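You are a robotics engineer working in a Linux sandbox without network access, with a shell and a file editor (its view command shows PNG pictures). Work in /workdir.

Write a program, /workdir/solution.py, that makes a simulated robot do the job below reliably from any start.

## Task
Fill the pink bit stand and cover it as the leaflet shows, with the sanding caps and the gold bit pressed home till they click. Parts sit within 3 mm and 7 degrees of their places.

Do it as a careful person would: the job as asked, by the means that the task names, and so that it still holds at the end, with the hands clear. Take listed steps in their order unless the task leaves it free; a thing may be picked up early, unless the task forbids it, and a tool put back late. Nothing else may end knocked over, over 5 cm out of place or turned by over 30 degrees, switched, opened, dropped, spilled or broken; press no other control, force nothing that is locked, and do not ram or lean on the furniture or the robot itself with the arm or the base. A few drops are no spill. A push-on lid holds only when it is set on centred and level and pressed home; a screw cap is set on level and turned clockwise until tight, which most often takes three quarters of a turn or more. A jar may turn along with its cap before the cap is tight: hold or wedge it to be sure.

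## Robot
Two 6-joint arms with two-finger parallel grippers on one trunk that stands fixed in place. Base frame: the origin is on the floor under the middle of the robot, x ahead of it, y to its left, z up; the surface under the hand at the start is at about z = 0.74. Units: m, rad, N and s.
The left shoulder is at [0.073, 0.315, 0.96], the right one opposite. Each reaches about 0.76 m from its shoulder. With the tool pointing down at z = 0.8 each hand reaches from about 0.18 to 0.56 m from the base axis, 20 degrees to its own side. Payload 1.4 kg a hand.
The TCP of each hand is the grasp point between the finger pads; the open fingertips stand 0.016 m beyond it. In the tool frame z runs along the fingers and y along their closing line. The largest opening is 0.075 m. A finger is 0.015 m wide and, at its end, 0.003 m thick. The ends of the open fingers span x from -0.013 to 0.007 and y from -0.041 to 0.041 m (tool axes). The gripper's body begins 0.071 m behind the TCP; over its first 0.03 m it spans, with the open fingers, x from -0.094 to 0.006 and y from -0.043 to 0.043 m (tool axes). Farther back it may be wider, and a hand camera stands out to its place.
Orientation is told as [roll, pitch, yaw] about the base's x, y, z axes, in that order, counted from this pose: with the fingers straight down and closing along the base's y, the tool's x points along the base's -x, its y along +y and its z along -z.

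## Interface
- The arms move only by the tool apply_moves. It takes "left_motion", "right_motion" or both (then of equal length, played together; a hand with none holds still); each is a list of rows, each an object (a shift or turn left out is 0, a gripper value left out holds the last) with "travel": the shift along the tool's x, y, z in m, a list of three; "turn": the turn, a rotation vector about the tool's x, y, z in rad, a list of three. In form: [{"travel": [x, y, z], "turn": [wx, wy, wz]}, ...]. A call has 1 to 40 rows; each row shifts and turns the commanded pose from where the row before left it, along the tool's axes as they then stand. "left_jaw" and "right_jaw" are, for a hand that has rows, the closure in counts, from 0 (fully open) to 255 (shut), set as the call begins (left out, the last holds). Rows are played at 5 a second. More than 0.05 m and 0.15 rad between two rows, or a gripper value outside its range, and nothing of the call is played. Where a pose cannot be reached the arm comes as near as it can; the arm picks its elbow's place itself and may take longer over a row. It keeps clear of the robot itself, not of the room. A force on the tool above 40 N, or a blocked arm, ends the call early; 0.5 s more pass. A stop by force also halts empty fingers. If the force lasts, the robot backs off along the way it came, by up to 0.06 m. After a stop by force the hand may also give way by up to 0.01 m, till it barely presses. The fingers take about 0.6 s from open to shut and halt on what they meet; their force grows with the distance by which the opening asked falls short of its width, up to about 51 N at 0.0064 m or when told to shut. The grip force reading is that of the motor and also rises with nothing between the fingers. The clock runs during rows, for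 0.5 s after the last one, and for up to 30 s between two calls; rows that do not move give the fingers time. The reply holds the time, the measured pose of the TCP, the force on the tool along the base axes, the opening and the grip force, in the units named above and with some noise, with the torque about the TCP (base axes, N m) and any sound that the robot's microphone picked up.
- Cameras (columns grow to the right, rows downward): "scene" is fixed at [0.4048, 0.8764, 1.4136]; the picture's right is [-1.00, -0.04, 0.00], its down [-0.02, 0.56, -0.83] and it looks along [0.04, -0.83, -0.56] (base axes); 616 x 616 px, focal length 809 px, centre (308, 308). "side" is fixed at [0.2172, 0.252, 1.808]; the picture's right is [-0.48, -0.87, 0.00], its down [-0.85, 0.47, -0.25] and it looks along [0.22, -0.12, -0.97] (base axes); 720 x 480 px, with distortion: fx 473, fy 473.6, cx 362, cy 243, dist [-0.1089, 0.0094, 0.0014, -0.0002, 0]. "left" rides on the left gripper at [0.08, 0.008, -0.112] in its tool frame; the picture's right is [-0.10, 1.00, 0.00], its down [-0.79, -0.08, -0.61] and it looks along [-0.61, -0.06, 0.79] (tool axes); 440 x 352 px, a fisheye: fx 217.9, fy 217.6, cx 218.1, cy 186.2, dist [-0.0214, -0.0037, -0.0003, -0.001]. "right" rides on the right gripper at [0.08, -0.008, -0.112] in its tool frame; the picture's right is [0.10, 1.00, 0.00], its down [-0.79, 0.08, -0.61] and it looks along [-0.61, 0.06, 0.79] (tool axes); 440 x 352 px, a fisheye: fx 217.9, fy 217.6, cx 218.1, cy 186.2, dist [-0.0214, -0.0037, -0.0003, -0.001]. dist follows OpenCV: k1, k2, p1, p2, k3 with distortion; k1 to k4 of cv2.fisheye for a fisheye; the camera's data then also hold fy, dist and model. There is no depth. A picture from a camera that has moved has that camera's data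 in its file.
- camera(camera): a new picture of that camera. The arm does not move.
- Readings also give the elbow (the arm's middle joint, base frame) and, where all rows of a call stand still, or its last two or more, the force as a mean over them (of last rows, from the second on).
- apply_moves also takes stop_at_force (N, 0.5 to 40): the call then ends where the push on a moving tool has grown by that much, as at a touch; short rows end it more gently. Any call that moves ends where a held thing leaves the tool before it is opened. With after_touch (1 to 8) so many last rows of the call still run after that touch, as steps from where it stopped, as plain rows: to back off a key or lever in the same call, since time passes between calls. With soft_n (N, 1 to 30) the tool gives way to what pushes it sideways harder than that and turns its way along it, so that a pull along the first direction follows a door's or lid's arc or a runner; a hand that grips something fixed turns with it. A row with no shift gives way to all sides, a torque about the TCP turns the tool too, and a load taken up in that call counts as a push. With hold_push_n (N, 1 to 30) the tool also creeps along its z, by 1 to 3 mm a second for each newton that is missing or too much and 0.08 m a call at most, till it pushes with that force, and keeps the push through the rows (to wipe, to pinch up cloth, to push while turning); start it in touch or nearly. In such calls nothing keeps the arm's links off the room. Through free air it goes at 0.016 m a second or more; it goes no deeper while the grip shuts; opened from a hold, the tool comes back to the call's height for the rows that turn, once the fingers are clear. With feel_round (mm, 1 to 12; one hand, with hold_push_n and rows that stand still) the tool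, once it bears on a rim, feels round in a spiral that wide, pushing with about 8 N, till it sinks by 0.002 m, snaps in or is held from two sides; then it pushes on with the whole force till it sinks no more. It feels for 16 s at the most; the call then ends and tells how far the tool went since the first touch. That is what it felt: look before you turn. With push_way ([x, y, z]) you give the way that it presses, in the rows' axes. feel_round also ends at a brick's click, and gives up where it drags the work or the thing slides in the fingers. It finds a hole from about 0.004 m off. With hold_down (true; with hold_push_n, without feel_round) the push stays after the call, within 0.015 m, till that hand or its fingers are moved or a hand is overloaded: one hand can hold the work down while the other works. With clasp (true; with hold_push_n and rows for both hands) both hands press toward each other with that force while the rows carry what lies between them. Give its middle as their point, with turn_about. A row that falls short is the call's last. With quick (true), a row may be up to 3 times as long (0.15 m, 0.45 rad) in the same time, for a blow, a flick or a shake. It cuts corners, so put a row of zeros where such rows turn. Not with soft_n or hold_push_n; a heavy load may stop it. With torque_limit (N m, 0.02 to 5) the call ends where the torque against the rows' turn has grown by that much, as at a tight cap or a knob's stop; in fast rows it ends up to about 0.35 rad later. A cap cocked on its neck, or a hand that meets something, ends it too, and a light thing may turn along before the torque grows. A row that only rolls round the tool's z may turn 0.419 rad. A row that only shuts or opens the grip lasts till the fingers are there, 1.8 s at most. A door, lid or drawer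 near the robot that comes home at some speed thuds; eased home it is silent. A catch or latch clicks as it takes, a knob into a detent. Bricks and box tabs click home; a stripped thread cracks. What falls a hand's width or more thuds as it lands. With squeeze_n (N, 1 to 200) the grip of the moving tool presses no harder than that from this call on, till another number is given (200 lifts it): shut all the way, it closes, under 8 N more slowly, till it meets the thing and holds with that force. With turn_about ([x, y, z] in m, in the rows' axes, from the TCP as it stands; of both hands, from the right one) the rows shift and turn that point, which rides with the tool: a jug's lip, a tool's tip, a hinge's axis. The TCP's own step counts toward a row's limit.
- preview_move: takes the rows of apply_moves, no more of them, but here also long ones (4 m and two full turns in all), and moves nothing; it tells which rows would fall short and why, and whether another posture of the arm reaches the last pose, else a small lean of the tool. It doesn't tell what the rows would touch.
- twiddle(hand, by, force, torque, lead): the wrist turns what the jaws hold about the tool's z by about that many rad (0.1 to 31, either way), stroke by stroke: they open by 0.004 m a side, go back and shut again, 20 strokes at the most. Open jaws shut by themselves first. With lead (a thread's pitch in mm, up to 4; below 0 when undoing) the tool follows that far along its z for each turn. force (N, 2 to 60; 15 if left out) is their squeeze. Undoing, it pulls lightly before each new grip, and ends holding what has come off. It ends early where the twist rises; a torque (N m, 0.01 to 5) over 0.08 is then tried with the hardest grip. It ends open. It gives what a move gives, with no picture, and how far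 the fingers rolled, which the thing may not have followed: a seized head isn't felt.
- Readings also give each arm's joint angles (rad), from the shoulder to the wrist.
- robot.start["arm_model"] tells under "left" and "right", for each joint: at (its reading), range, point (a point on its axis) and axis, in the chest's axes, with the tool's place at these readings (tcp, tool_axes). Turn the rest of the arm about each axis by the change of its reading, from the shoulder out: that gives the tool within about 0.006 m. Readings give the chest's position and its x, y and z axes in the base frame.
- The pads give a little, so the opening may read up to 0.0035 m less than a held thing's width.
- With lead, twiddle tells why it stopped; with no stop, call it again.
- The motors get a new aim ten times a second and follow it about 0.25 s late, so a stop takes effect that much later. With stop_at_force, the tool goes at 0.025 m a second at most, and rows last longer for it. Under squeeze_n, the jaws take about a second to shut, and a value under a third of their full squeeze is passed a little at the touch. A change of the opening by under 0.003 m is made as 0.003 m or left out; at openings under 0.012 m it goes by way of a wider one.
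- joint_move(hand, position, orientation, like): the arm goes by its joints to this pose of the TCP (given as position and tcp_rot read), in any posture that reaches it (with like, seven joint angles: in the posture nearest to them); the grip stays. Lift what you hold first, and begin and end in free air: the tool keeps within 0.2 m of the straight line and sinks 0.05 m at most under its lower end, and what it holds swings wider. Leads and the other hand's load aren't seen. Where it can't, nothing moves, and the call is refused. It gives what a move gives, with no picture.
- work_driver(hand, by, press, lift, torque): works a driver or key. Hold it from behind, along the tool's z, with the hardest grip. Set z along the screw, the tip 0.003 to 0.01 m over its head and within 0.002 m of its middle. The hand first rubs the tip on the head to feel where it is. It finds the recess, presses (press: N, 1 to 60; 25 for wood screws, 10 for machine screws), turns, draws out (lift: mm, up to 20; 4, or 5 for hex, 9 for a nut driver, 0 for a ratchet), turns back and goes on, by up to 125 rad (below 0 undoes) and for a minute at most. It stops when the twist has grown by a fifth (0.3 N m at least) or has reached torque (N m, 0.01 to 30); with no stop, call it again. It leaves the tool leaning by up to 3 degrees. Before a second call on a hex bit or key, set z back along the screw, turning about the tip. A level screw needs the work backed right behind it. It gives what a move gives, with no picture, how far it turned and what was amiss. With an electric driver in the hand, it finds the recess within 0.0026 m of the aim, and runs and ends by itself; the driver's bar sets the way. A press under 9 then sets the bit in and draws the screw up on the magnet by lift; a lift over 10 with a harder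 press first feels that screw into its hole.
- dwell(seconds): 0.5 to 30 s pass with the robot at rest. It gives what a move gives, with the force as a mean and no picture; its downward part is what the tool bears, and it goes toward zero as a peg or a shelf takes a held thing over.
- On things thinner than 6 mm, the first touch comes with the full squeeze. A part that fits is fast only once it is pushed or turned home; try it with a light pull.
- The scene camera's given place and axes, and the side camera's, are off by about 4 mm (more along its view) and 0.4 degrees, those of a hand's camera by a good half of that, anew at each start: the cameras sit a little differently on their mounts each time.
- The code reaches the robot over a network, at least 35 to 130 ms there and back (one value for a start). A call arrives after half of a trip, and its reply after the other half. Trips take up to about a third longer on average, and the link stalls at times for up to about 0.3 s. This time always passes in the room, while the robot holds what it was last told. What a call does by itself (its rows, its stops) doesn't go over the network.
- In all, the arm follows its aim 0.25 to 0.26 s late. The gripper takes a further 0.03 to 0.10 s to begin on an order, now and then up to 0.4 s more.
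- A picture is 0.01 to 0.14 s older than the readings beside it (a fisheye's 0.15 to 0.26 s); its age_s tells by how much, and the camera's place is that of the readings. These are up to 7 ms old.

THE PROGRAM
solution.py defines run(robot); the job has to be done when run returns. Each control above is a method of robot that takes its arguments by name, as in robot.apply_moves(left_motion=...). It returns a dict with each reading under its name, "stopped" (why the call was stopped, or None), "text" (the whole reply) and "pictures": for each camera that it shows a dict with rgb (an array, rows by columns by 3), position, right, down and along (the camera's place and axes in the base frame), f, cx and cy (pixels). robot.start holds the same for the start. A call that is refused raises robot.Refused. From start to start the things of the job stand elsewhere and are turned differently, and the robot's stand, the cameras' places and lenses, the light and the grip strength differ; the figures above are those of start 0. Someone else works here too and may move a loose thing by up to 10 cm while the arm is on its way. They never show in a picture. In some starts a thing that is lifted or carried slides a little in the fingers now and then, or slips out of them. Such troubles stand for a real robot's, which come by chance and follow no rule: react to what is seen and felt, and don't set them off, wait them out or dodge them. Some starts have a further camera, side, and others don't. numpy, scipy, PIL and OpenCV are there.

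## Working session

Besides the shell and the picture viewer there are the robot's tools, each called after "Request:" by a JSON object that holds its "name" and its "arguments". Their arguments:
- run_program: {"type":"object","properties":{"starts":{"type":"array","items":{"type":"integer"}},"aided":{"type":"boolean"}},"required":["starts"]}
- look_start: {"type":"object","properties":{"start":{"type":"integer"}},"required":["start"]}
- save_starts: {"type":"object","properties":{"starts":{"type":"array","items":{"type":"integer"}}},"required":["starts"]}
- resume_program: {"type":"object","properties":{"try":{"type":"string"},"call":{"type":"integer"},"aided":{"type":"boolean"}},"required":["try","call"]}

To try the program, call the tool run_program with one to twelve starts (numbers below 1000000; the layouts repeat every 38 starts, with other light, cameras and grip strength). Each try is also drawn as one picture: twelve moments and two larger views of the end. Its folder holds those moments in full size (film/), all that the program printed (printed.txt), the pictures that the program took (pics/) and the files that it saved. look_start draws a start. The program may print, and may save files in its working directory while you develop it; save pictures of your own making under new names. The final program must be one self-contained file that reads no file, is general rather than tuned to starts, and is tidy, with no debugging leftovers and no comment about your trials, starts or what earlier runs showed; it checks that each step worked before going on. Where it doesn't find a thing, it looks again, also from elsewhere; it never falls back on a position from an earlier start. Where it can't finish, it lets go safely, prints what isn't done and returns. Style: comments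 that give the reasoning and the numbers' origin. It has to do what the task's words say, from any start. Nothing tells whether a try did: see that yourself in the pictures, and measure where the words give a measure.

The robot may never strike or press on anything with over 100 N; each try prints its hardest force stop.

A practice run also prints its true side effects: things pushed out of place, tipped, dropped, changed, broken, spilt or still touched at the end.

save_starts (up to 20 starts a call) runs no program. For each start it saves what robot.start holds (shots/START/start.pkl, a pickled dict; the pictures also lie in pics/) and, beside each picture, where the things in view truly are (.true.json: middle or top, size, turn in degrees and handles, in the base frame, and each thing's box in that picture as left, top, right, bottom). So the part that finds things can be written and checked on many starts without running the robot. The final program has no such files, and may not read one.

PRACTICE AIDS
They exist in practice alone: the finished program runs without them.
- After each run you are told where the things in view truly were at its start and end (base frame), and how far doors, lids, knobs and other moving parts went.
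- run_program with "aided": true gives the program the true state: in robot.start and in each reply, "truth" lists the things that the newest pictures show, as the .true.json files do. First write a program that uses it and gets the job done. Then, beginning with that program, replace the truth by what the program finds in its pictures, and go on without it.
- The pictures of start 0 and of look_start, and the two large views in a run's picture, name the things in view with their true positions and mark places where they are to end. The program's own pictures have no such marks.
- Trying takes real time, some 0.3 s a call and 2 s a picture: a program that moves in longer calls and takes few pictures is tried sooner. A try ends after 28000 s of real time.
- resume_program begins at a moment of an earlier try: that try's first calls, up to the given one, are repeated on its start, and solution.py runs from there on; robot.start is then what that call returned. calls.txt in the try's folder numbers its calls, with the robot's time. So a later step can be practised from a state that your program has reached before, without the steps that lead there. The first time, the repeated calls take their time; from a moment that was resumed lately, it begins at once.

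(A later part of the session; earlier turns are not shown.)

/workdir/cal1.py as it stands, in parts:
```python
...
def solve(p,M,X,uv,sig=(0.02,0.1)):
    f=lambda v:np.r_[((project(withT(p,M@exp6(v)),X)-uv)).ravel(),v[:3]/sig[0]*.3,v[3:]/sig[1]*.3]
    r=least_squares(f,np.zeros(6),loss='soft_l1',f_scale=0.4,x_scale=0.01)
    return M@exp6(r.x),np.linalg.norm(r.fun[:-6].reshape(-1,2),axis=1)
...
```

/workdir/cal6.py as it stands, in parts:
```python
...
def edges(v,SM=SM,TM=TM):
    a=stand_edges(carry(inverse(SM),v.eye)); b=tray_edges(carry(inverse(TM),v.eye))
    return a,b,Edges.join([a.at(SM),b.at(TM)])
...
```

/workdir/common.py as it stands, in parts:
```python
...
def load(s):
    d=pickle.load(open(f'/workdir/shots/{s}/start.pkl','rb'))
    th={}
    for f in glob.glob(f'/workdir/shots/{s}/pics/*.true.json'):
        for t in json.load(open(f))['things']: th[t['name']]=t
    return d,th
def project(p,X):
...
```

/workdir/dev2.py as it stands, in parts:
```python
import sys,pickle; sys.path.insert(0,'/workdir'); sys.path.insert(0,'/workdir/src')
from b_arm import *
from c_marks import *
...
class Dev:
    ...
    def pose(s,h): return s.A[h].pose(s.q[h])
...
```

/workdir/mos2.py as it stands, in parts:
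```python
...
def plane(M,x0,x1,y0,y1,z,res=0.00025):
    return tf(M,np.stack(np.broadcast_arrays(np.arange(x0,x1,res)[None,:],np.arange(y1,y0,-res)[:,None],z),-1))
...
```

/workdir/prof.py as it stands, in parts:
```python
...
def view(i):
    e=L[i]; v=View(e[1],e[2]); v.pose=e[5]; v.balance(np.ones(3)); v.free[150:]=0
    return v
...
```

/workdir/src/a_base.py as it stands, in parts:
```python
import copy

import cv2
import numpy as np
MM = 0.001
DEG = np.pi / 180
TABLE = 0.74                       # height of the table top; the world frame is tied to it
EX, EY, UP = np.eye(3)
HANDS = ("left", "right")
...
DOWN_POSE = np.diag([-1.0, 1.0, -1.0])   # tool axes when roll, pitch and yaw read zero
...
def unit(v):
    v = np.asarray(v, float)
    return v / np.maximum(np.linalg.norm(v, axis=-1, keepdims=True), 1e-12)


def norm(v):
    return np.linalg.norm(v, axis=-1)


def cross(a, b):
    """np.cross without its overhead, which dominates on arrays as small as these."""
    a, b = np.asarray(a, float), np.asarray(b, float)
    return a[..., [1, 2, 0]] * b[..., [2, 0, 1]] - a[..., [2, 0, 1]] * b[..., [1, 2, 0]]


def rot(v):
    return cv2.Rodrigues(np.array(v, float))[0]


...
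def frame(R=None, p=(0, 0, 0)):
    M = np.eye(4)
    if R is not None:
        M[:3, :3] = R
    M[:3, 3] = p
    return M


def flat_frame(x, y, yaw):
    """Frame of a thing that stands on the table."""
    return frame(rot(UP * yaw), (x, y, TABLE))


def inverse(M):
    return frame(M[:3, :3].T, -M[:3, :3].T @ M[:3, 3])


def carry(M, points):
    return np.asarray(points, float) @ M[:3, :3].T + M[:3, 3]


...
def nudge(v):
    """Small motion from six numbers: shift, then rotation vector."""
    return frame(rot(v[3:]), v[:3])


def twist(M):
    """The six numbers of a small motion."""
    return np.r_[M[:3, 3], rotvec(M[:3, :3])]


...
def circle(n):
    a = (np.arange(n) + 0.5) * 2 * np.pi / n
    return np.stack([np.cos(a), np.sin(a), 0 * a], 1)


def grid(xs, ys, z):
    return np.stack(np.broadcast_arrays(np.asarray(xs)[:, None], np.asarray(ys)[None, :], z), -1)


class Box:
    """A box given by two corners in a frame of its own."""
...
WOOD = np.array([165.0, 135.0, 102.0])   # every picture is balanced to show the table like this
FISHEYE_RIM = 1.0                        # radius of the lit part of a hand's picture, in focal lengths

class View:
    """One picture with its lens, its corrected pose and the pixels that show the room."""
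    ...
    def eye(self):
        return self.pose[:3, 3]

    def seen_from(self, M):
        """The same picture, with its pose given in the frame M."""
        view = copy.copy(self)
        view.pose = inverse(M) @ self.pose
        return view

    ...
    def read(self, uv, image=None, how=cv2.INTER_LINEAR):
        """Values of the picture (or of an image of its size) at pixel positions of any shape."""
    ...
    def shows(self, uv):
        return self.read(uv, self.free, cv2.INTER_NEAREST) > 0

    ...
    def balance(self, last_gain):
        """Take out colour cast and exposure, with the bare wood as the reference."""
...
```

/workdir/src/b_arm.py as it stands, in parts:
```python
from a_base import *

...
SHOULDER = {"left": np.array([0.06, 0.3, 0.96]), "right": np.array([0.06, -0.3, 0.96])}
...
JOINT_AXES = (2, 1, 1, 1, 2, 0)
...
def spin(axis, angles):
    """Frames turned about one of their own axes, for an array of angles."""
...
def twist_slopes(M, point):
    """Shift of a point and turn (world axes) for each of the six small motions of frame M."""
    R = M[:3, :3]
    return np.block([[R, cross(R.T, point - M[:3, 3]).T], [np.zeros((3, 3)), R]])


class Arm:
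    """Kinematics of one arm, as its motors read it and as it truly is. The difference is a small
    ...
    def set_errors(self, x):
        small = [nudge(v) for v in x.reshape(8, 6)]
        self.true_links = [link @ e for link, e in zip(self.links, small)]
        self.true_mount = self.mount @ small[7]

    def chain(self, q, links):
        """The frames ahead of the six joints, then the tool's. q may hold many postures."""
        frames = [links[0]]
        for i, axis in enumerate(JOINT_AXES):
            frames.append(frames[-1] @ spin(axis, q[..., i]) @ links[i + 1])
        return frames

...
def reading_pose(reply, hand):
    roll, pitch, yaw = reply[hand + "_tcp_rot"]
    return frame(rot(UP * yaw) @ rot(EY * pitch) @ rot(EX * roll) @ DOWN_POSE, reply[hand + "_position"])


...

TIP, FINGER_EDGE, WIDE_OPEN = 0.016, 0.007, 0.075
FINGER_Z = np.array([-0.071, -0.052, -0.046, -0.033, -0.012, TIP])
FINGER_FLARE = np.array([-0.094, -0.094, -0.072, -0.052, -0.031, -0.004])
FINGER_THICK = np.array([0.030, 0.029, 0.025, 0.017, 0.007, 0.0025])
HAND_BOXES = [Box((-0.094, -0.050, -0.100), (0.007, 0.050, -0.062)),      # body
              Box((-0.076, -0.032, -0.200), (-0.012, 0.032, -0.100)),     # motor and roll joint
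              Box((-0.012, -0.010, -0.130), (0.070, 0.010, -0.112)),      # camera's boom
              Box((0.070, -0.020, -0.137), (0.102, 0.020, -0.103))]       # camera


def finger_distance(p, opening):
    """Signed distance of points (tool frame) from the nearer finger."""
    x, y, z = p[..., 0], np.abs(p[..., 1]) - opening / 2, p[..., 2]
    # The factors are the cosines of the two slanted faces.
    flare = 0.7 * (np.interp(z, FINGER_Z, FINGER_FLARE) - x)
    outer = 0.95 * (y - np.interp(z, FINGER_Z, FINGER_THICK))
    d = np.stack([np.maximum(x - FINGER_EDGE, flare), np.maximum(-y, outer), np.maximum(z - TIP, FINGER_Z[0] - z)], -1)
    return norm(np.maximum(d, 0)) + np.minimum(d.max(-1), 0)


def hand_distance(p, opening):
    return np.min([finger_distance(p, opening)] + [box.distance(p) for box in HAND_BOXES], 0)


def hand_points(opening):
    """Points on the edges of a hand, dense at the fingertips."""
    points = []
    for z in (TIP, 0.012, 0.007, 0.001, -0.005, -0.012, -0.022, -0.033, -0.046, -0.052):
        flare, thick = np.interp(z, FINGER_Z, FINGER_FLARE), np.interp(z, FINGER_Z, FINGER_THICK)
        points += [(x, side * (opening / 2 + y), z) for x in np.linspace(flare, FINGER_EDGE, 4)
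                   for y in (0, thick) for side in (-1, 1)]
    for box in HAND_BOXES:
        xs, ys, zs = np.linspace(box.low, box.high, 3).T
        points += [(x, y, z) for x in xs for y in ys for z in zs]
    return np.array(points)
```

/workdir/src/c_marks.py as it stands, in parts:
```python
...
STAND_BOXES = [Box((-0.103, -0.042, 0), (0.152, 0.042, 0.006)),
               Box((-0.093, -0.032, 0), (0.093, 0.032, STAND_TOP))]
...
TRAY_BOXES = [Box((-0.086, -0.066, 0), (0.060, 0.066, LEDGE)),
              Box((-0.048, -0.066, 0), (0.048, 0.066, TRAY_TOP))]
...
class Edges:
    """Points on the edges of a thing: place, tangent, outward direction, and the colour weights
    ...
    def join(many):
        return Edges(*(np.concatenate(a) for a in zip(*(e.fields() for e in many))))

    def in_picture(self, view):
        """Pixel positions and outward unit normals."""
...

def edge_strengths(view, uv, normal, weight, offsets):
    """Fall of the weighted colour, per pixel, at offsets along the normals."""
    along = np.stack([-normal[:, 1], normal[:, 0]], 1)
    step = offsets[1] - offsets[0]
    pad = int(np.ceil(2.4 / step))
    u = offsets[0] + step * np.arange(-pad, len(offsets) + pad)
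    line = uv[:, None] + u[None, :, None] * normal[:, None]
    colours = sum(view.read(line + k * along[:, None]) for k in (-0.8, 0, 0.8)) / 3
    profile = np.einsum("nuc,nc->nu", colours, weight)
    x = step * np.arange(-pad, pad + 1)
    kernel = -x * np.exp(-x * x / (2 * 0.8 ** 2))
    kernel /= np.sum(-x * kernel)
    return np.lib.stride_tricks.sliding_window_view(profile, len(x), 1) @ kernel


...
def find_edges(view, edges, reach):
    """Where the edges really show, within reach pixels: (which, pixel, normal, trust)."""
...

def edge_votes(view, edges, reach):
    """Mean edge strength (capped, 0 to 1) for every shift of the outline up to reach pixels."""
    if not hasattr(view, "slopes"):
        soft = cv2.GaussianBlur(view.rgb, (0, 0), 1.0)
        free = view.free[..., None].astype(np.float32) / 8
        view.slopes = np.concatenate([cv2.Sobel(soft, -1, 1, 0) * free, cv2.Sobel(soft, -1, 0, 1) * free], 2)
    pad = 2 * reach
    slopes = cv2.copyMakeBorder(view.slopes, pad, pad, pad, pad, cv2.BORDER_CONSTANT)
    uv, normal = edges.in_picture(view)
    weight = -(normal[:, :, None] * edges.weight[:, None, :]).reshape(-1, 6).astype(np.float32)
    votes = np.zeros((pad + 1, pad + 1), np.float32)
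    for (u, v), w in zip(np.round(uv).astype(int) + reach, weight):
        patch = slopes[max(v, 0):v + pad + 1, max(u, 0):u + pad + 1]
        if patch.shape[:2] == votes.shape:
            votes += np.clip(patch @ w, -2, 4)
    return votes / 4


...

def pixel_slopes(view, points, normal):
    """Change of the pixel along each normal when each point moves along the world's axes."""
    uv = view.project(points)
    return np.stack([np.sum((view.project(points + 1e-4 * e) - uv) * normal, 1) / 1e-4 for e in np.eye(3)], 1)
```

View /workdir/view/a.png

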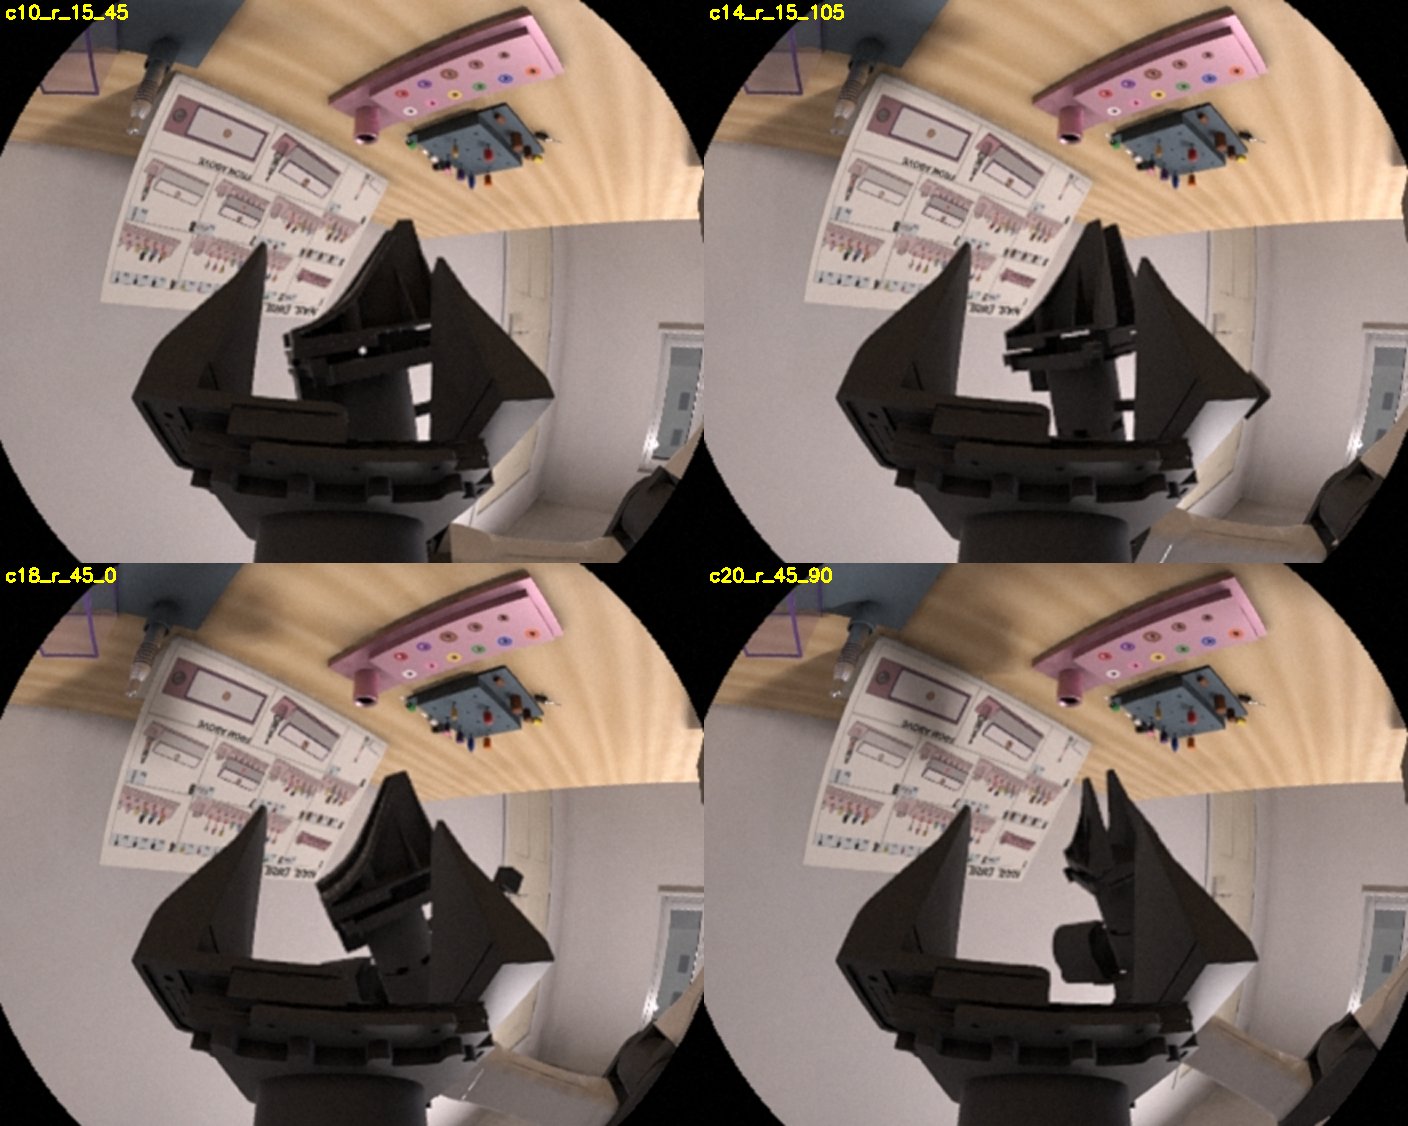

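```bash
cd /workdir; python - <<'E'
s=open('src/c_marks.py').read()
i=s.index('def edge_votes'); 
s=s[:i]+'''def pixel_slopes(view, points, normal):
    """Change of the pixel along each normal for each of the six small motions of the points' frame."""
    uv = view.project(points)
    g = np.stack([np.sum((view.project(points + 1e-4 * e) - uv) * normal, 1) / 1e-4 for e in np.eye(3)], 1)
    return np.hstack([g, cross(points, g)])


def register(view, edges, spread, reach):
    """Fit a body to its edges in one picture, whose pose is given in the body's frame. spread is the
    covariance of the body's six small motions. Returns the motion, its new covariance and the
    number of edge points that agree."""
    # Three more unknowns take up what all edges have in common: blur widens or narrows an outline
    # by some 0.3 px, and the model's own errors shift it by some 0.1 px.
    prior = np.diag(1 / np.array([1, 1, 1, 1, 1, 1, 0.3, 0.1, 0.1]) ** 2)
    prior[:6, :6] = np.linalg.inv(spread)
    x = np.zeros(9)
    for width in (reach, max(reach / 2, 2.5), 2.5):
        ok, uv, normal, trust = find_edges(view.seen_from(nudge(x[:6])), edges, width)
        points = edges.point[ok]
        for tolerance in np.geomspace(width / 2, max(width / 6, 0.6), 4):
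            local = view.seen_from(nudge(x[:6]))
            J = np.hstack([pixel_slopes(local, points, normal), np.ones((len(uv), 1)), normal])
            miss = np.sum((uv - local.project(points)) * normal, 1) - J[:, 6:] @ x[6:]
            w = trust / (1 + (miss / tolerance) ** 2) ** 2 / 0.5 ** 2
            H = prior + J.T @ (J * w[:, None])
            x += np.linalg.solve(H, J.T @ (w * miss) - prior @ x)
    return nudge(x[:6]), np.linalg.inv(H)[:6, :6], np.sum(trust * (np.abs(miss) < 1))
'''
open('src/c_marks.py','w').write(s)
E
cat > fing4.py <<'E'
from dev2 import *
from common import load
from scipy.optimize import least_squares
ZI=np.array([0.010,0.004,-0.004,-0.012,-0.022,-0.033]); ZO=np.array([0.012,0.004,-0.004,-0.012,-0.024,-0.04])
xi=np.array([-10,-14,-20,-25,-31,-38.])*MM; yo=np.array([3,4.3,5.8,7.5,12,18.5])*MM; tip=np.array([0.016])
def model(xi,yo,tip,w=0.075):
    E=[];D=[]
    for side in (-1,1):
        for k,(Z,V) in enumerate(((ZI,xi),(ZO,yo))):
            z=np.linspace(Z[0],Z[-1],16); f=lambda z:np.interp(-z,-Z,V)
            P=lambda z:(np.stack([f(z),0*z+side*w/2,z],1) if k==0 else np.stack([0*z+0.006,side*(w/2+f(z)),z],1))
            t=unit(P(z+5e-4)-P(z-5e-4)); E.append(Edges(P(z),t,EY*side*(1 if k else -1),-np.ones(3)/3**.5))
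            B=np.stack([np.interp(-z,-Z,e) for e in np.eye(6)],1); d=np.zeros((16,3,13)); d[:,k,6*k:6*k+6]=B*(side if k else 1); D.append(d)
        E.append(Edges(np.array([[0.004,side*(w/2+0.001),tip[0]]]*2),EY,UP,-np.ones(3)/3**.5)); d=np.zeros((2,3,13)); d[:,2,12]=1; D.append(d)
    return Edges.join(E),np.concatenate(D)
V=[]
for s in range(38):
    d,_=load(s)
    for h in HANDS:
        v=View(h,d['pictures'][h]); v.balance(np.ones(3)); v.pose=inverse(reading_pose(d,h))@v.told; V.append(v)
print(np.std([v.pose[:3,3] for v in V[::2]],0)*1e3, V[0].pose[:3,3]*1e3,V[1].pose[:3,3]*1e3)
for it in range(8):
    E,D=model(xi,yo,tip); H=np.eye(13)*1e2; g=np.zeros(13); X=[];N=[];R=[]
    for v in V:
        G=twist_slopes(v.pose,np.zeros(3)); S=G@np.diag([2e-3]*3+[5e-3]*3)**2@G.T
        M,C,n=register(v,E,S,8); l=v.seen_from(M); X.append(twist(inverse(v.pose)@l.pose)); N.append(n)
        ok,uv,nr,tr=find_edges(l,E,2.5); J=pixel_slopes(l,E.point[ok],nr); r=np.sum((uv-l.project(E.point[ok]))*nr,1); w=tr/(1+(r/0.7)**2)/0.25
        A=np.einsum('nc,nck->nk',J[:,:3],D[ok]); F=np.hstack([J,A]); HH=F.T@(F*w[:,None]); gg=F.T@(w*r); Si=np.linalg.inv(S); HH[:6,:6]+=Si; gg[:6]-=Si@twist(M)
        K=HH[6:,:6]@np.linalg.inv(HH[:6,:6]); H+=HH[6:,6:]-K@HH[:6,6:]; g+=gg[6:]-K@gg[:6]; R.append(np.median(np.abs(r)))
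    dx=np.linalg.solve(H,g); xi=xi+dx[:6]; yo=yo+dx[6:12]; tip=tip+dx[12:]; X=np.array(X)*1e3
    print(xi*1e3,yo*1e3,tip*1e3,'n',np.min(N).round(),np.mean(N).round(),'res',np.mean(R).round(2))
print(X[::2].mean(0),X[1::2].mean(0),X.std(0)); print(np.sqrt(np.diag(C))*1e3)
out=[]
for v in V[:4]:
    G=twist_slopes(v.pose,np.zeros(3)); S=G@np.diag([2e-3]*3+[5e-3]*3)**2@G.T; M,C,n=register(v,E,S,8); l=v.seen_from(M)
    im=cv2.resize(v.raw[135:270,90:360,::-1],None,fx=3,fy=3,interpolation=cv2.INTER_CUBIC)
    for u in (l.project(E.point)-(90,135)+.5)*3: cv2.circle(im,tuple(u.astype(int)),1,(0,255,0),-1)
    out.append(im)
cv2.imwrite('view/a.png',np.vstack([np.hstack(out[:2]),np.hstack(out[2:])]))
E
python fing4.py
```

```text
[0.82 0.75 0.23] [  79.14    7.5  -112.51] [  79.65   -8.59 -112.03]
[-10.08 -15.24 -21.31 -26.18 -32.59 -39.45] [ 2.16  3.47  4.95  6.18 10.87 17.59] [15.26] n 61.0 66.0 res 0.25
[-10.05 -15.5  -21.44 -26.37 -32.76 -39.7 ] [ 1.95  3.39  4.86  6.12 10.7  17.47] [15.33] n 61.0 66.0 res 0.15
[-10.08 -15.57 -21.48 -26.42 -32.79 -39.78] [ 1.89  3.37  4.84  6.09 10.66 17.44] [15.33] n 59.0 66.0 res 0.14
[-10.1  -15.59 -21.49 -26.43 -32.79 -39.81] [ 1.87  3.37  4.83  6.08 10.65 17.44] [15.33] n 59.0 66.0 res 0.14
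[-10.11 -15.6  -21.5  -26.44 -32.79 -39.82] [ 1.87  3.37  4.83  6.08 10.65 17.44] [15.34] n 59.0 66.0 res 0.14
[-10.11 -15.6  -21.5  -26.45 -32.79 -39.82] [ 1.87  3.37  4.83  6.08 10.65 17.44] [15.34] n 59.0 66.0 res 0.14
[-10.12 -15.6  -21.5  -26.45 -32.8  -39.82] [ 1.87  3.37  4.83  6.08 10.65 17.44] [15.34] n 59.0 66.0 res 0.14
[-10.11 -15.6  -21.5  -26.45 -32.79 -39.82] [ 1.87  3.37  4.83  6.08 10.65 17.44] [15.34] n 59.0 66.0 res 0.14
[ 0.11  0.52  1.46 -0.89  0.88  1.51] [ 0.23  1.75  0.98 -0.48  0.27 -1.28] [1.49 1.55 2.66 1.72 1.75 2.68]
[0.13 0.14 0.49 2.79 3.03 3.54]
```

View /workdir/view/a.png

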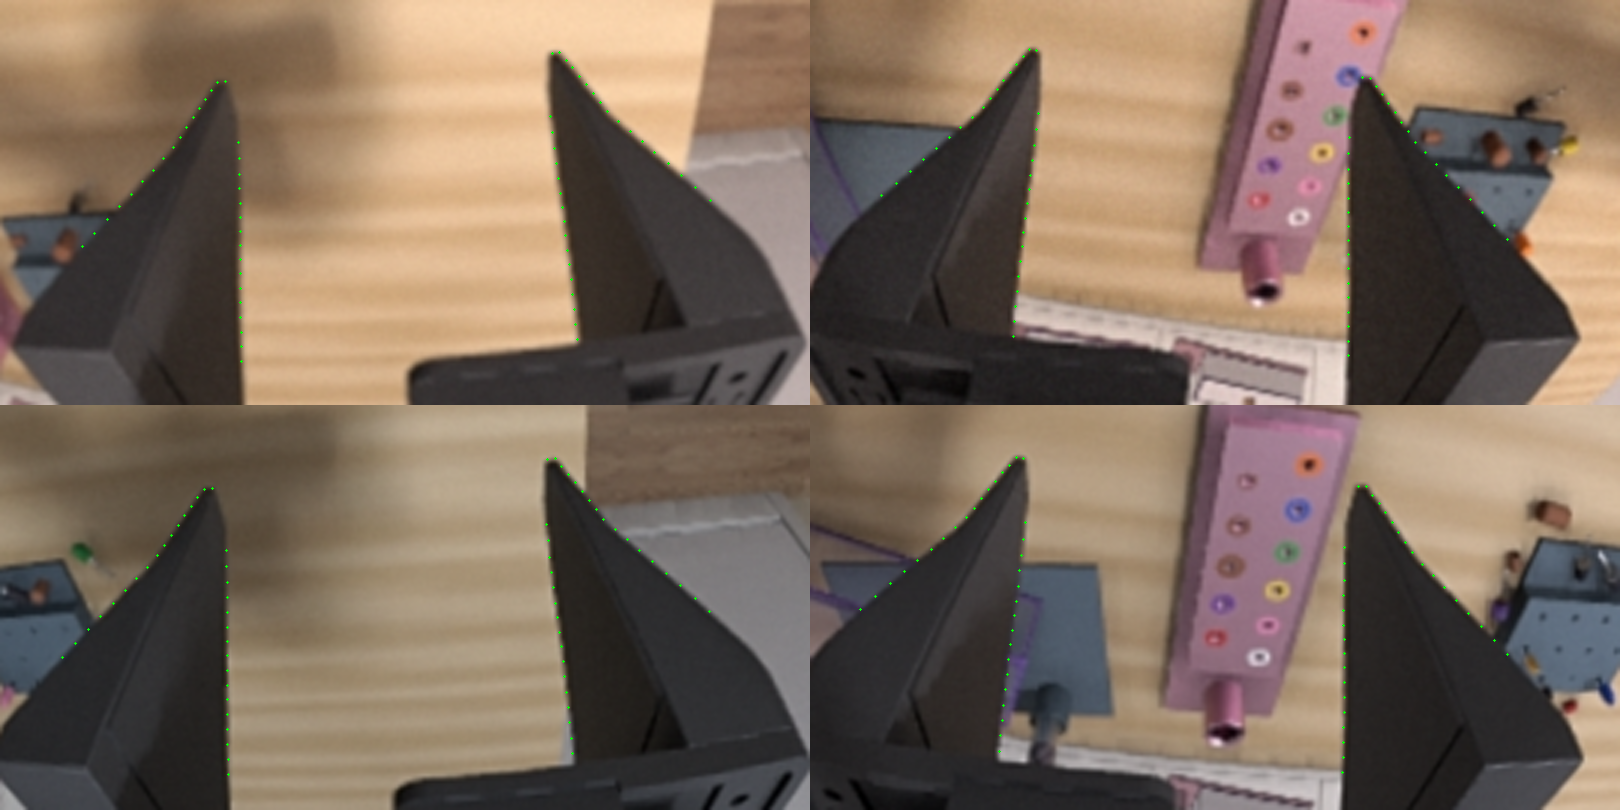

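```bash
cd /workdir; cat > fing4.py <<'E'
from dev2 import *
from common import load
ZI=np.array([0.010,0.004,-0.004,-0.012,-0.022,-0.033]); ZO=np.array([0.012,0.004,-0.004,-0.012,-0.024,-0.04])
p=np.r_[-10,-15.6,-21.5,-26.5,-32.8,-39.8, 1.9,3.4,4.8,6.1,10.7,17.4, 15.3, 0,0, 6,6, 4]*MM
def model(p,w=0.075):
    E=[]
    for side in (-1,1):
        for k,Z in enumerate((ZI,ZO)):
            z=np.linspace(Z[0],Z[-1],16); f=lambda z:np.interp(-z,-Z,p[6*k:6*k+6]); g=lambda z:np.interp(-z,-Z[[0,-1]],p[13+2*k:15+2*k])
            P=lambda z:(np.stack([f(z),side*(w/2+g(z)),z],1) if k==0 else np.stack([g(z),side*(w/2+f(z)),z],1))
            t=unit(P(z+5e-4)-P(z-5e-4)); E.append(Edges(P(z),t,EY*side*(1 if k else -1),-np.ones(3)/3**.5))
        E.append(Edges(np.array([[p[17],side*(w/2+0.0008),p[12]]]*2),EY,UP,-np.ones(3)/3**.5))
    return Edges.join(E)
V=[]
for s in range(38):
    d,_=load(s)
    for h in HANDS:
        v=View(h,d['pictures'][h]); v.balance(np.ones(3)); v.pose=inverse(reading_pose(d,h))@v.told; V.append(v)
p0=p.copy(); pw=np.r_[[1e2]*12,1/.001**2,[1/.003**2]*4,1/.002**2]; p0[12]=0.016
for it in range(10):
    E=model(p); D=np.stack([(model(p+1e-5*e).point-E.point)/1e-5 for e in np.eye(18)],2); H=np.diag(pw); g=pw*(p0-p); X=[];N=[];R=[]
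    for v in V:
        G=twist_slopes(v.pose,np.zeros(3)); S=G@np.diag([2e-3]*3+[5e-3]*3)**2@G.T
        M,C,n=register(v,E,S,8); l=v.seen_from(M); X.append(twist(inverse(v.pose)@l.pose)); N.append(n)
        ok,uv,nr,tr=find_edges(l,E,2.5); J=pixel_slopes(l,E.point[ok],nr); r=np.sum((uv-l.project(E.point[ok]))*nr,1); w=tr/(1+(r/0.7)**2)/0.25
        A=np.einsum('nc,nck->nk',J[:,:3],D[ok]); F=np.hstack([J,np.ones((len(J),1)),A]); HH=F.T@(F*w[:,None]); gg=F.T@(w*r); Si=np.linalg.inv(S); HH[:6,:6]+=Si; HH[6,6]+=11; gg[:6]-=Si@twist(M)
        K=HH[7:,:7]@np.linalg.inv(HH[:7,:7]); H+=HH[7:,7:]-K@HH[:7,7:]; g+=gg[7:]-K@gg[:7]; R.append(np.median(np.abs(r)))
    p=p+np.linalg.solve(H,g); X=np.array(X)*1e3
    if it%3==0: print(p*1e3,'n',np.min(N).round(),np.mean(N).round(),'res',np.mean(R).round(2),X.mean(0))
print(X[::2].mean(0),X[1::2].mean(0),X.std(0)); print(np.sqrt(np.diag(C))*1e3)
T=np.array([twist(inverse(V[i%2].pose)@v.pose) for i,v in enumerate(V)])*1e3
for i in (0,1): print('corr told vs err',[np.corrcoef(T[i::2,k],X[i::2,k])[0,1].round(2) for k in range(6)],T[i::2].std(0))
E
python fing4.py
```

```text
[ -7.18 -13.23 -20.53 -26.54 -34.5  -42.55   2.27   3.8    5.19   6.48  11.04  17.73  16.2   -0.28   1.15   7.1    7.29   4.97] n 59.0 66.0 res 0.14 [ 0.18  1.14  1.24 -0.45  0.55  0.12]
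[ -7.28 -14.36 -21.72 -28.19 -36.43 -45.6    2.79   4.21   5.62   6.95  11.67  18.29  16.26  -0.17   1.72   6.63   6.86   4.94] n 60.0 66.0 res 0.13 [0.16 0.01 0.04 0.05 0.64 0.07]
[ -8.47 -15.5  -22.66 -29.19 -37.44 -46.73   3.15   4.56   5.96   7.35  12.2   18.81  16.32   0.04   1.95   6.25   6.43   4.93] n 59.0 65.0 res 0.12 [ 0.16 -0.01  0.06  0.09  0.61  0.07]
[ -9.16 -16.13 -23.23 -29.8  -38.06 -47.42   3.33   4.75   6.15   7.61  12.54  19.18  16.38   0.16   2.09   6.05   6.14   4.92] n 59.0 65.0 res 0.12 [ 0.17 -0.03  0.08  0.1   0.6   0.09]
[ 0.1  -0.66  0.31 -0.18  0.81  0.43] [ 0.23  0.6  -0.16  0.38  0.39 -0.24] [1.51 1.58 2.74 1.72 1.78 2.35]
[0.13 0.14 0.49 2.77 2.98 3.43]
corr told vs err [np.float64(-0.59), np.float64(-0.5), np.float64(-0.09), np.float64(-0.51), np.float64(-0.23), np.float64(-0.5)] [0.76 0.66 0.52 1.   1.02 1.14]
corr told vs err [np.float64(-0.43), np.float64(-0.57), np.float64(-0.12), np.float64(-0.23), np.float64(-0.42), np.float64(-0.37)] [0.65 0.44 0.35 0.97 0.93 1.03]
```

```bash
cd /workdir; python - <<'E'
s=open('src/c_marks.py').read()
s=s.replace("from a_base import *","from b_arm import *")
s=s.replace('''def edge_strengths(''','''def finger_edges():
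    """Outline of the wide open fingers (tool frame), as the hand's own camera sees it. The corners
    (mm; y from the pad outward) are a mean over pictures with many different mounts."""
    inner = [(-8.5, 0, 10), (-15.5, 0.3, 4), (-22.7, 0.7, -4), (-29.2, 1, -12), (-37.4, 1.5, -22), (-46.7, 2, -33)]
    outer = [(6.2, 3.1, 12), (6.3, 4.6, 4), (6.3, 6, -4), (6.3, 7.3, -12), (6.4, 12.2, -24), (6.4, 18.8, -40)]
    tip = [(4.9, 0.6, 16.3), (4.9, 1, 16.3)]
    edges = []
    for side in (-1, 1):
        for corners, outward in ((inner, -EY), (outer, EY), (tip, UP)):
            p = (np.array(corners) * MM + EY * WIDE_OPEN / 2) * (1, side, 1)
            edges += [Edges(p[:-1] + t * np.diff(p, axis=0), unit(np.diff(p, axis=0)), outward * (1, side, 1),
                            -unit(np.ones(3))) for t in (1 / 6, 1 / 2, 5 / 6)]
    return Edges.join(edges)


def edge_strengths(''')
s+='''

def stand_likeness(c):
    """Of all large things only the stand has less green than both red and blue."""
    return (c[..., 2] > 0.97 * c[..., 1]) & (c[..., 0] > 1.15 * c[..., 1])


def tray_likeness(c):
    return (c[..., 2] > 1.05 * c[..., 0]) & (c[..., 1] > c[..., 0]) & (c[..., 1] < 130)


def find_patch(view, box, likeness, yaws, ys):
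    """Best place for a box's footprint among the pixels of its colour: (share that fits, frame)."""
    step = 4 * MM
    xs, ys = np.arange(0.2, 0.8, step), np.arange(*ys, step)
    uv = view.project(grid(xs, ys, TABLE + 0.012))
    votes = (np.where(likeness(view.read(uv)), 1, -1) * view.shows(uv)).astype(np.float32)
    cells = grid(np.arange(-42, 43) * step, np.arange(-42, 43) * step, 0.003)
    best = (-np.inf, None)
    for yaw in yaws:
        d = box.distance(cells @ rot(UP * yaw))
        kernel = ((d < 0) * 1.0 - 0.5 * ((d > 0.008) & (d < 0.02))).astype(np.float32)
        score = cv2.filter2D(votes, -1, kernel / np.abs(kernel).sum(), borderType=cv2.BORDER_CONSTANT)
        i, j = np.unravel_index(score.argmax(), score.shape)
        if score[i, j] > best[0]:
            best = score[i, j], flat_frame(xs[i], ys[j], yaw)
    return best


def stand_guesses(view):
    """The footprint alone does not tell which end has the cup, so both ways are offered."""
    score, M = find_patch(view, STAND_BOXES[0], stand_likeness, np.arange(0, 180, 3) * DEG, (-0.4, 0.35))
    middle = (STAND_BOXES[0].low[0] + STAND_BOXES[0].high[0]) / 2
    return [M, M @ frame(rot(UP * np.pi), (2 * middle, 0, 0))] if score > 0.3 else []


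def tray_guesses(view):
    """The tray stands square to the table, on the robot's left; the like plate on the right is not it."""
    score, M = find_patch(view, TRAY_BOXES[0], tray_likeness, np.arange(-12, 13, 3) * DEG, (-0.05, 0.5))
    return [M] if score > 0.3 else []
'''
open('src/c_marks.py','w').write(s)
E
cat > src/d_track.py <<'E'
from c_marks import *


# ---------------------------------------------------------------- calibration on the job
# The motors' readings miss the fingertips by more than a hole is wide, and differently in each
# posture. So every picture of a hand is matched to the stand, the tray and the hand's own fingers,
# and one Kalman filter learns from that where the landmarks are and how each arm is truly built.

SLACK = 1.2e-3                     # rad of play in each joint ...
SLACK_TRAVEL = 0.15                # ... which is new after the joint has turned this far
LANDMARKS = {"tray": (tray_edges, tray_guesses), "stand": (stand_edges, stand_guesses)}
ON_TABLE = np.array([0, 0, 0.3 * MM, 2e-3, 2e-3, 0])      # a landmark lies flat, but for this
SHOVED = np.array([0.01, 0.01, 0, 0, 0, 0.08])            # how well a footprint gives its place


class Tracker:
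    ARM = {"left": 0, "right": 54}        # 48 errors of the build, then the 6 joints' play
    BODY = {"tray": 108, "stand": 114}

    def __init__(self):
        self.arms = {hand: Arm(hand) for hand in HANDS}
        self.anchor = {}                  # for each landmark found, the frame its motion counts from
        # The sizes are those that the robot's description gives: millimetres and some degrees.
        build = np.tile([3 * MM] * 3 + [0.015] * 3, (8, 1))
        build[0] = 0.02
        build[range(6), 3 + np.array(JOINT_AXES)] = 0.05
        build[7] = [2.2 * MM] * 3 + [4e-3] * 3
        arm = np.r_[build.ravel(), [SLACK] * 6]
        self.x = np.zeros(120)
        self.P = np.diag(np.r_[arm, arm, np.zeros(12)] ** 2)

    def body(self, name):
        i = self.BODY[name]
        return self.anchor[name] @ nudge(self.x[i:i + 6])

    def camera(self, hand, q):
        return self.arms[hand].pose(q) @ self.arms[hand].true_mount

    def apply(self, step):
        self.x += step
        for hand, i in self.ARM.items():
            errors = self.x[i:i + 48].reshape(8, 6).copy()
            errors[range(6), 3 + np.array(JOINT_AXES)] += self.x[i + 48:i + 54]
            self.arms[hand].set_errors(errors)

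    def joints_turned(self, hand, turns):
        at = self.ARM[hand] + 48 + np.arange(6)
        kept = np.exp(-np.abs(turns) / SLACK_TRAVEL)
        self.P[at] *= kept[:, None]
        self.P[:, at] *= kept
        self.P[at, at] += (1 - kept ** 2) * SLACK ** 2
        self.x[at] *= kept
        self.apply(0)

    def loosen(self, name, spread):
        at = self.BODY[name] + np.arange(6)
        self.P[at, at] += np.square(spread)

    def slopes(self, hand, q, name):
        """A landmark's frame (for None: the hand's own), and how it seems to move for the hand's
        camera with each unknown."""
        arm, i = self.arms[hand], self.ARM[hand]
        frames = arm.chain(q, arm.true_links)
        frames.append(frames[-1] @ arm.true_mount)
        M = self.body(name) if name else frames[6]
        G = np.zeros((6, 120))
        into = -np.kron(np.eye(2), M[:3, :3].T)
        for k in range(8) if name else [7]:
            G[:, i + 6 * k:i + 6 * k + 6] = into @ twist_slopes(frames[k], M[:3, 3])
        G[:, i + 48:i + 54] = G[:, i + 6 * np.arange(6) + 3 + np.array(JOINT_AXES)]
        if name:
            G[:, self.BODY[name]:self.BODY[name] + 6] = np.eye(6)
        return M, G

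    def match(self, view, hand, q, name):
        """Fit a landmark or the fingers: (agreeing edge points, those in view, surprise, the fit)."""
        M, G = self.slopes(hand, q, name)
        S = G @ self.P @ G.T
        view.pose = self.camera(hand, q)
        local = view.seen_from(M)
        edges = LANDMARKS[name][0](local.eye) if name else finger_edges()
        uv, normal = edges.in_picture(local)
        seen = local.shows(uv)
        if seen.sum() < 12:
            return 0, 0, 0, None
        J = pixel_slopes(local, edges.point[seen], normal[seen])
        reach = np.clip(3 * np.sqrt(np.percentile(np.sum(J @ S * J, 1), 90)), 4, 12)
        motion, spread, agreeing = register(local, edges, S, reach)
        surprise = twist(motion) @ np.linalg.solve(S, twist(motion))
        return agreeing, seen.sum(), surprise, (inverse(view.pose) @ M @ motion, spread)

    def learn(self, hand, q, name, fit):
        """Move all unknowns so that the body lies before the camera as it was fitted."""
        seen, spread = fit
        for _ in range(2):
            M, G = self.slopes(hand, q, name)
            S = G @ self.P @ G.T
            gain = np.linalg.solve(S, G @ self.P).T
            self.apply(gain @ twist(inverse(M) @ self.camera(hand, q) @ seen))
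        self.P -= gain @ (S - spread) @ gain.T
        self.P = (self.P + self.P.T) / 2

    def place(self, name, M):
        """Start a landmark afresh at a guessed place."""
        at = self.BODY[name] + np.arange(6)
        self.anchor[name] = M
        self.x[at], self.P[at], self.P[:, at] = 0, 0, 0
        self.loosen(name, ON_TABLE + SHOVED)

    def follow(self, view, hand, q, name):
        """Learn from one landmark in one picture. Returns whether it showed."""
        trials = []
        if name in self.anchor:
            agreeing, seen, surprise, fit = self.match(view, hand, q, name)
            if seen < 25:
                return False
            if agreeing > 0.4 * seen and surprise < 25:
                self.learn(hand, q, name, fit)
                return True
        # It is not where it should be: it may have been pushed, or carried off.
        view.pose = self.camera(hand, q)
        known = [self.body(name)] if name in self.anchor else []
        least = 1.3 * agreeing + 10 if known else 30
        for M in known + LANDMARKS[name][1](view):
            trial = copy.deepcopy(self)
            trial.place(name, M)
            agreeing, seen, surprise, fit = trial.match(view, hand, q, name)
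            if agreeing > max(0.45 * seen, least):
                trials.append((agreeing, trial, fit))
        if trials:
            _, trial, fit = max(trials, key=lambda t: t[0])
            self.anchor, self.x, self.P = trial.anchor, trial.x, trial.P
            self.learn(hand, q, name, fit)
            if name == "tray":
                self.tie_world()
        return bool(trials)

    def tie_world(self):
        """Let the world's frame be the tray's from now on, so that what has been found stays put
        while the arms are still being learnt."""
        at = self.BODY["tray"] + np.array([0, 1, 5])
        self.P -= self.P[:, at] @ np.linalg.solve(self.P[np.ix_(at, at)] + 1e-10 * np.eye(3), self.P[at])

    def see_fingers(self, view, hand, q):
        agreeing, seen, _, fit = self.match(view, hand, q, None)
        if agreeing > 0.6 * seen:
            self.learn(hand, q, None, fit)
E
cat > src/e_room.py <<'E'
from d_track import *


# ---------------------------------------------------------------- keeping clear

def tool_axes(azimuth, tilt, roll=0.0):
    """Tool orientations: pointing down, then swung by tilt toward the azimuth with the camera's side
    low (a negative tilt leans back, with the fingers' flare low), then rolled out of that plane."""
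    azimuth, tilt, roll = np.broadcast_arrays(azimuth, tilt, roll)
    return spin(2, azimuth) @ spin(0, roll) @ spin(1, -tilt) @ frame(DOWN_POSE)


def placed(turns, points, origin=(0, 0, 0)):
    """Poses with these orientations whose point origin (tool frame) lies at the points."""
    M = np.array(turns)
    M[..., :3, 3] = points - M[..., :3, :3] @ np.asarray(origin, float)
    return M


def carry_all(poses, points):
    return points @ np.swapaxes(poses[..., :3, :3], -1, -2) + poses[..., None, :3, 3]


def bearing(hand, point):
    """Azimuth of a point from a hand's shoulder."""
    d = point - SHOULDER[hand]
    return np.arctan2(d[1], d[0])


def box_balls(box, step=6 * MM):
    """Points along a box's upper edges, which a flat side of the hand may meet between its own points."""
    (x0, y0, _), (x1, y1, z) = box.low, box.high
    p = [(x, y, z) for x in np.arange(x0, x1, step) for y in (y0, y1)]
    p += [(x, y, z) for y in np.arange(y0, y1, step) for x in (x0, x1)]
    return np.c_[carry(box.M, p), np.zeros(len(p))]


class Room:
    """Obstacles above the table: boxes, and balls as rows of x, y, z and radius."""

    def __init__(self, boxes=(), balls=()):
        self.boxes = list(boxes)
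        self.balls = np.concatenate([np.zeros((0, 4)), *balls])

    def distance(self, points):
        d = np.full(points.shape[:-1], 1.0)
        for box in self.boxes:
            d = np.minimum(d, box.distance(points))
        if len(self.balls):
            d = np.minimum(d, (norm(points[..., None, :] - self.balls[:, :3]) - self.balls[:, 3]).min(-1))
        return d

    def clearance(self, poses, opening, enough=0.03):
        """Least distance of a hand in each pose from the obstacles, counted up to enough."""
        least = np.full(len(poses), enough)
        points = carry_all(poses, hand_points(opening))
        for box in self.boxes:
            near = points[..., 2] < box.corners()[:, 2].max() + enough
            d = np.full(near.shape, enough)
            d[near] = box.distance(points[near])
            least = np.minimum(least, d.min(1))
        if len(self.balls):
            p = (self.balls[:, :3] - poses[:, None, :3, 3]) @ poses[:, :3, :3]
            radius = np.broadcast_to(self.balls[:, 3], p.shape[:2])
            near = HAND_BOUNDS.distance(p) < enough + radius
            d = np.full(near.shape, enough)
            d[near] = hand_distance(p[near], opening) - radius[near]
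            least = np.minimum(least, d.min(1))
        return least


def height_of_hand(poses, opening):
    """Height of a hand's lowest point over the table."""
    return (poses[:, 2, :3] @ hand_points(opening).T).min(1) + poses[:, 2, 3] - TABLE


def arm_balls(arm, q):
    """Balls that enclose an arm from its elbow to the fingertips, for many postures."""
    frames = arm.chain(q, arm.true_links)
    elbow, wrist, yaw = (frames[i][..., :3, 3] for i in (2, 3, 4))
    links = np.stack([elbow + t * (wrist - elbow) for t in (0, 0.25, 0.5, 0.75, 1)] + [yaw], -2)
    centres = np.concatenate([links, carry_all(frames[-1], HAND_BALLS[:, :3])], -2)
    radii = np.r_[[0.055] * 6, HAND_BALLS[:, 3]]
    return np.concatenate([centres, np.broadcast_to(radii[:, None], centres.shape[:-1] + (1,))], -1)


def ball_gap(a, b):
    return (norm(a[..., :, None, :3] - b[..., None, :, :3]) - a[..., :, None, 3] - b[..., None, :, 3]).min((-1, -2))
E
python - <<'E'
s=open('/workdir/src/b_arm.py').read()
s=s.replace('''

def finger_distance(''','''HAND_BOUNDS = Box((-0.094, -0.07, -0.2), (0.102, 0.07, TIP))
# A rougher cover of the same, to keep the two arms apart: x, y, z and radius.
HAND_BALLS = np.array([(-3, 0, 0, 20), (-15, 0, -28, 35), (-15, 25, -70, 42), (-15, -25, -70, 42), (-70, 25, -72, 42),
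                       (-70, -25, -72, 42), (-44, 0, -125, 48), (-44, 0, -170, 50), (30, 0, -121, 25),
                       (86, 0, -120, 31)]) * MM


def finger_distance(''',1).replace("# camera\n\n\nHAND_BOUNDS","# camera\nHAND_BOUNDS")
s=s.replace("def hand_points(opening):","@functools.lru_cache(maxsize=64)\ndef hand_points(opening):")
s=s.replace('''FINGER_Z = np.array([-0.071, -0.052, -0.046, -0.033, -0.012, TIP])
FINGER_FLARE = np.array([-0.094, -0.094, -0.072, -0.052, -0.031, -0.004])
FINGER_THICK = np.array([0.030, 0.029, 0.025, 0.017, 0.007, 0.0025])''','''FINGER_Z = np.array([-0.071, -0.052, -0.046, -0.033, -0.012, 0.004, TIP])
FINGER_FLARE = np.array([-0.094, -0.094, -0.072, -0.050, -0.030, -0.016, -0.003])
FINGER_THICK = np.array([0.030, 0.027, 0.023, 0.0165, 0.0075, 0.0046, 0.0025])''').replace("0.016, 0.007, 0.075","0.016, 0.0065, 0.075")
open('/workdir/src/b_arm.py','w').write(s)
s=open('/workdir/src/a_base.py').read()
s=s.replace("import copy\n","import copy\nimport functools\n").replace("FISHEYE_RIM = 1.0 ","FISHEYE_RIM = 1.03")
open('/workdir/src/a_base.py','w').write(s)
E
sed -n 95,125p src/b_arm.py; python - <<'E'
import sys; sys.path.insert(0,'/workdir'); from common import *
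for s in range(0,38,3):
    d,_=load(s); print(s,d['left_position'],d['left_tcp_rot'],d['right_position'],d['right_tcp_rot'])
E
```

```text
def reading_pose(reply, hand):
    roll, pitch, yaw = reply[hand + "_tcp_rot"]
    return frame(rot(UP * yaw) @ rot(EY * pitch) @ rot(EX * roll) @ DOWN_POSE, reply[hand + "_position"])


# ---------------------------------------------------------------- the shape of a hand
# From the robot's data and from pictures that one hand took of the other. A finger is a wedge:
# straight on the camera's side, flaring on the other, and thicker toward its root.

TIP, FINGER_EDGE, WIDE_OPEN = 0.016, 0.0065, 0.075
FINGER_Z = np.array([-0.071, -0.052, -0.046, -0.033, -0.012, 0.004, TIP])
FINGER_FLARE = np.array([-0.094, -0.094, -0.072, -0.050, -0.030, -0.016, -0.003])
FINGER_THICK = np.array([0.030, 0.027, 0.023, 0.0165, 0.0075, 0.0046, 0.0025])
HAND_BOXES = [Box((-0.094, -0.050, -0.100), (0.007, 0.050, -0.062)),      # body
              Box((-0.076, -0.032, -0.200), (-0.012, 0.032, -0.100)),     # motor and roll joint
              Box((-0.012, -0.010, -0.130), (0.070, 0.010, -0.112)),      # camera's boom
              Box((0.070, -0.020, -0.137), (0.102, 0.020, -0.103))]       # camera
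HAND_BOUNDS = Box((-0.094, -0.07, -0.2), (0.102, 0.07, TIP))
# A rougher cover of the same, to keep the two arms apart: x, y, z and radius.
HAND_BALLS = np.array([(-3, 0, 0, 20), (-15, 0, -28, 35), (-15, 25, -70, 42), (-15, -25, -70, 42), (-70, 25, -72, 42),
                       (-70, -25, -72, 42), (-44, 0, -125, 48), (-44, 0, -170, 50), (30, 0, -121, 25),
                       (86, 0, -120, 31)]) * MM


def finger_distance(p, opening):
    """Signed distance of points (tool frame) from the nearer finger."""
    x, y, z = p[..., 0], np.abs(p[..., 1]) - opening / 2, p[..., 2]
    # The factors are the cosines of the two slanted faces.
    flare = 0.7 * (np.interp(z, FINGER_Z, FINGER_FLARE) - x)
0 [0.2021, 0.5167, 0.9628] [0.011, 0.004, 0.002] [0.2721, -0.0188, 0.9636] [-0.004, 0.003, 0.002]
3 [0.3481, 0.1859, 0.9635] [-0.005, -0.002, -0.002] [0.3151, -0.1136, 0.9634] [0.002, -0.005, 0.002]
6 [0.2453, 0.4792, 0.9623] [0.009, -0.002, 0.003] [0.3096, -0.1277, 0.9635] [0.0, -0.005, 0.003]
9 [0.3366, 0.2079, 0.9633] [0.002, -0.004, -0.002] [0.2702, -0.0456, 0.9632] [0.0, -0.001, 0.002]
12 [0.3082, 0.3199, 1.03] [-0.007, -0.003, -0.002] [0.2693, -0.0362, 0.9635] [-0.004, 0.005, 0.004]
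15 [0.2762, 0.4377, 0.995] [0.007, 0.004, -0.002] [0.325, -0.2234, 1.0065] [0.005, 0.0, 0.004]
18 [0.2604, 0.4642, 0.9634] [0.009, -0.002, 0.003] [0.3064, -0.1348, 1.0061] [0.0, -0.005, 0.002]
21 [0.343, 0.1959, 0.9637] [-0.003, -0.002, -0.002] [0.3227, -0.0871, 0.9636] [0.0, -0.002, 0.002]
24 [0.2122, 0.5109, 0.963] [0.01, 0.002, 0.003] [0.2716, -0.0368, 0.9634] [0.002, -0.003, 0.003]
27 [0.2548, 0.4689, 0.9626] [0.011, 0.002, 0.002] [0.3084, -0.1279, 0.9637] [0.002, 0.002, 0.003]
30 [0.3389, 0.2014, 0.9636] [-0.003, 0.002, -0.002] [0.2618, -0.0774, 1.0071] [0.003, 0.0, 0.002]
33 [0.2527, 0.4698, 0.9628] [0.007, 0.002, 0.002] [0.3174, -0.1029, 0.9635] [0.007, 0.0, 0.0]
36 [0.2762, 0.4424, 0.962] [0.009, 0.004, 0.004] [0.3077, -0.1312, 0.9635] [0.0, -0.002, 0.003]
```

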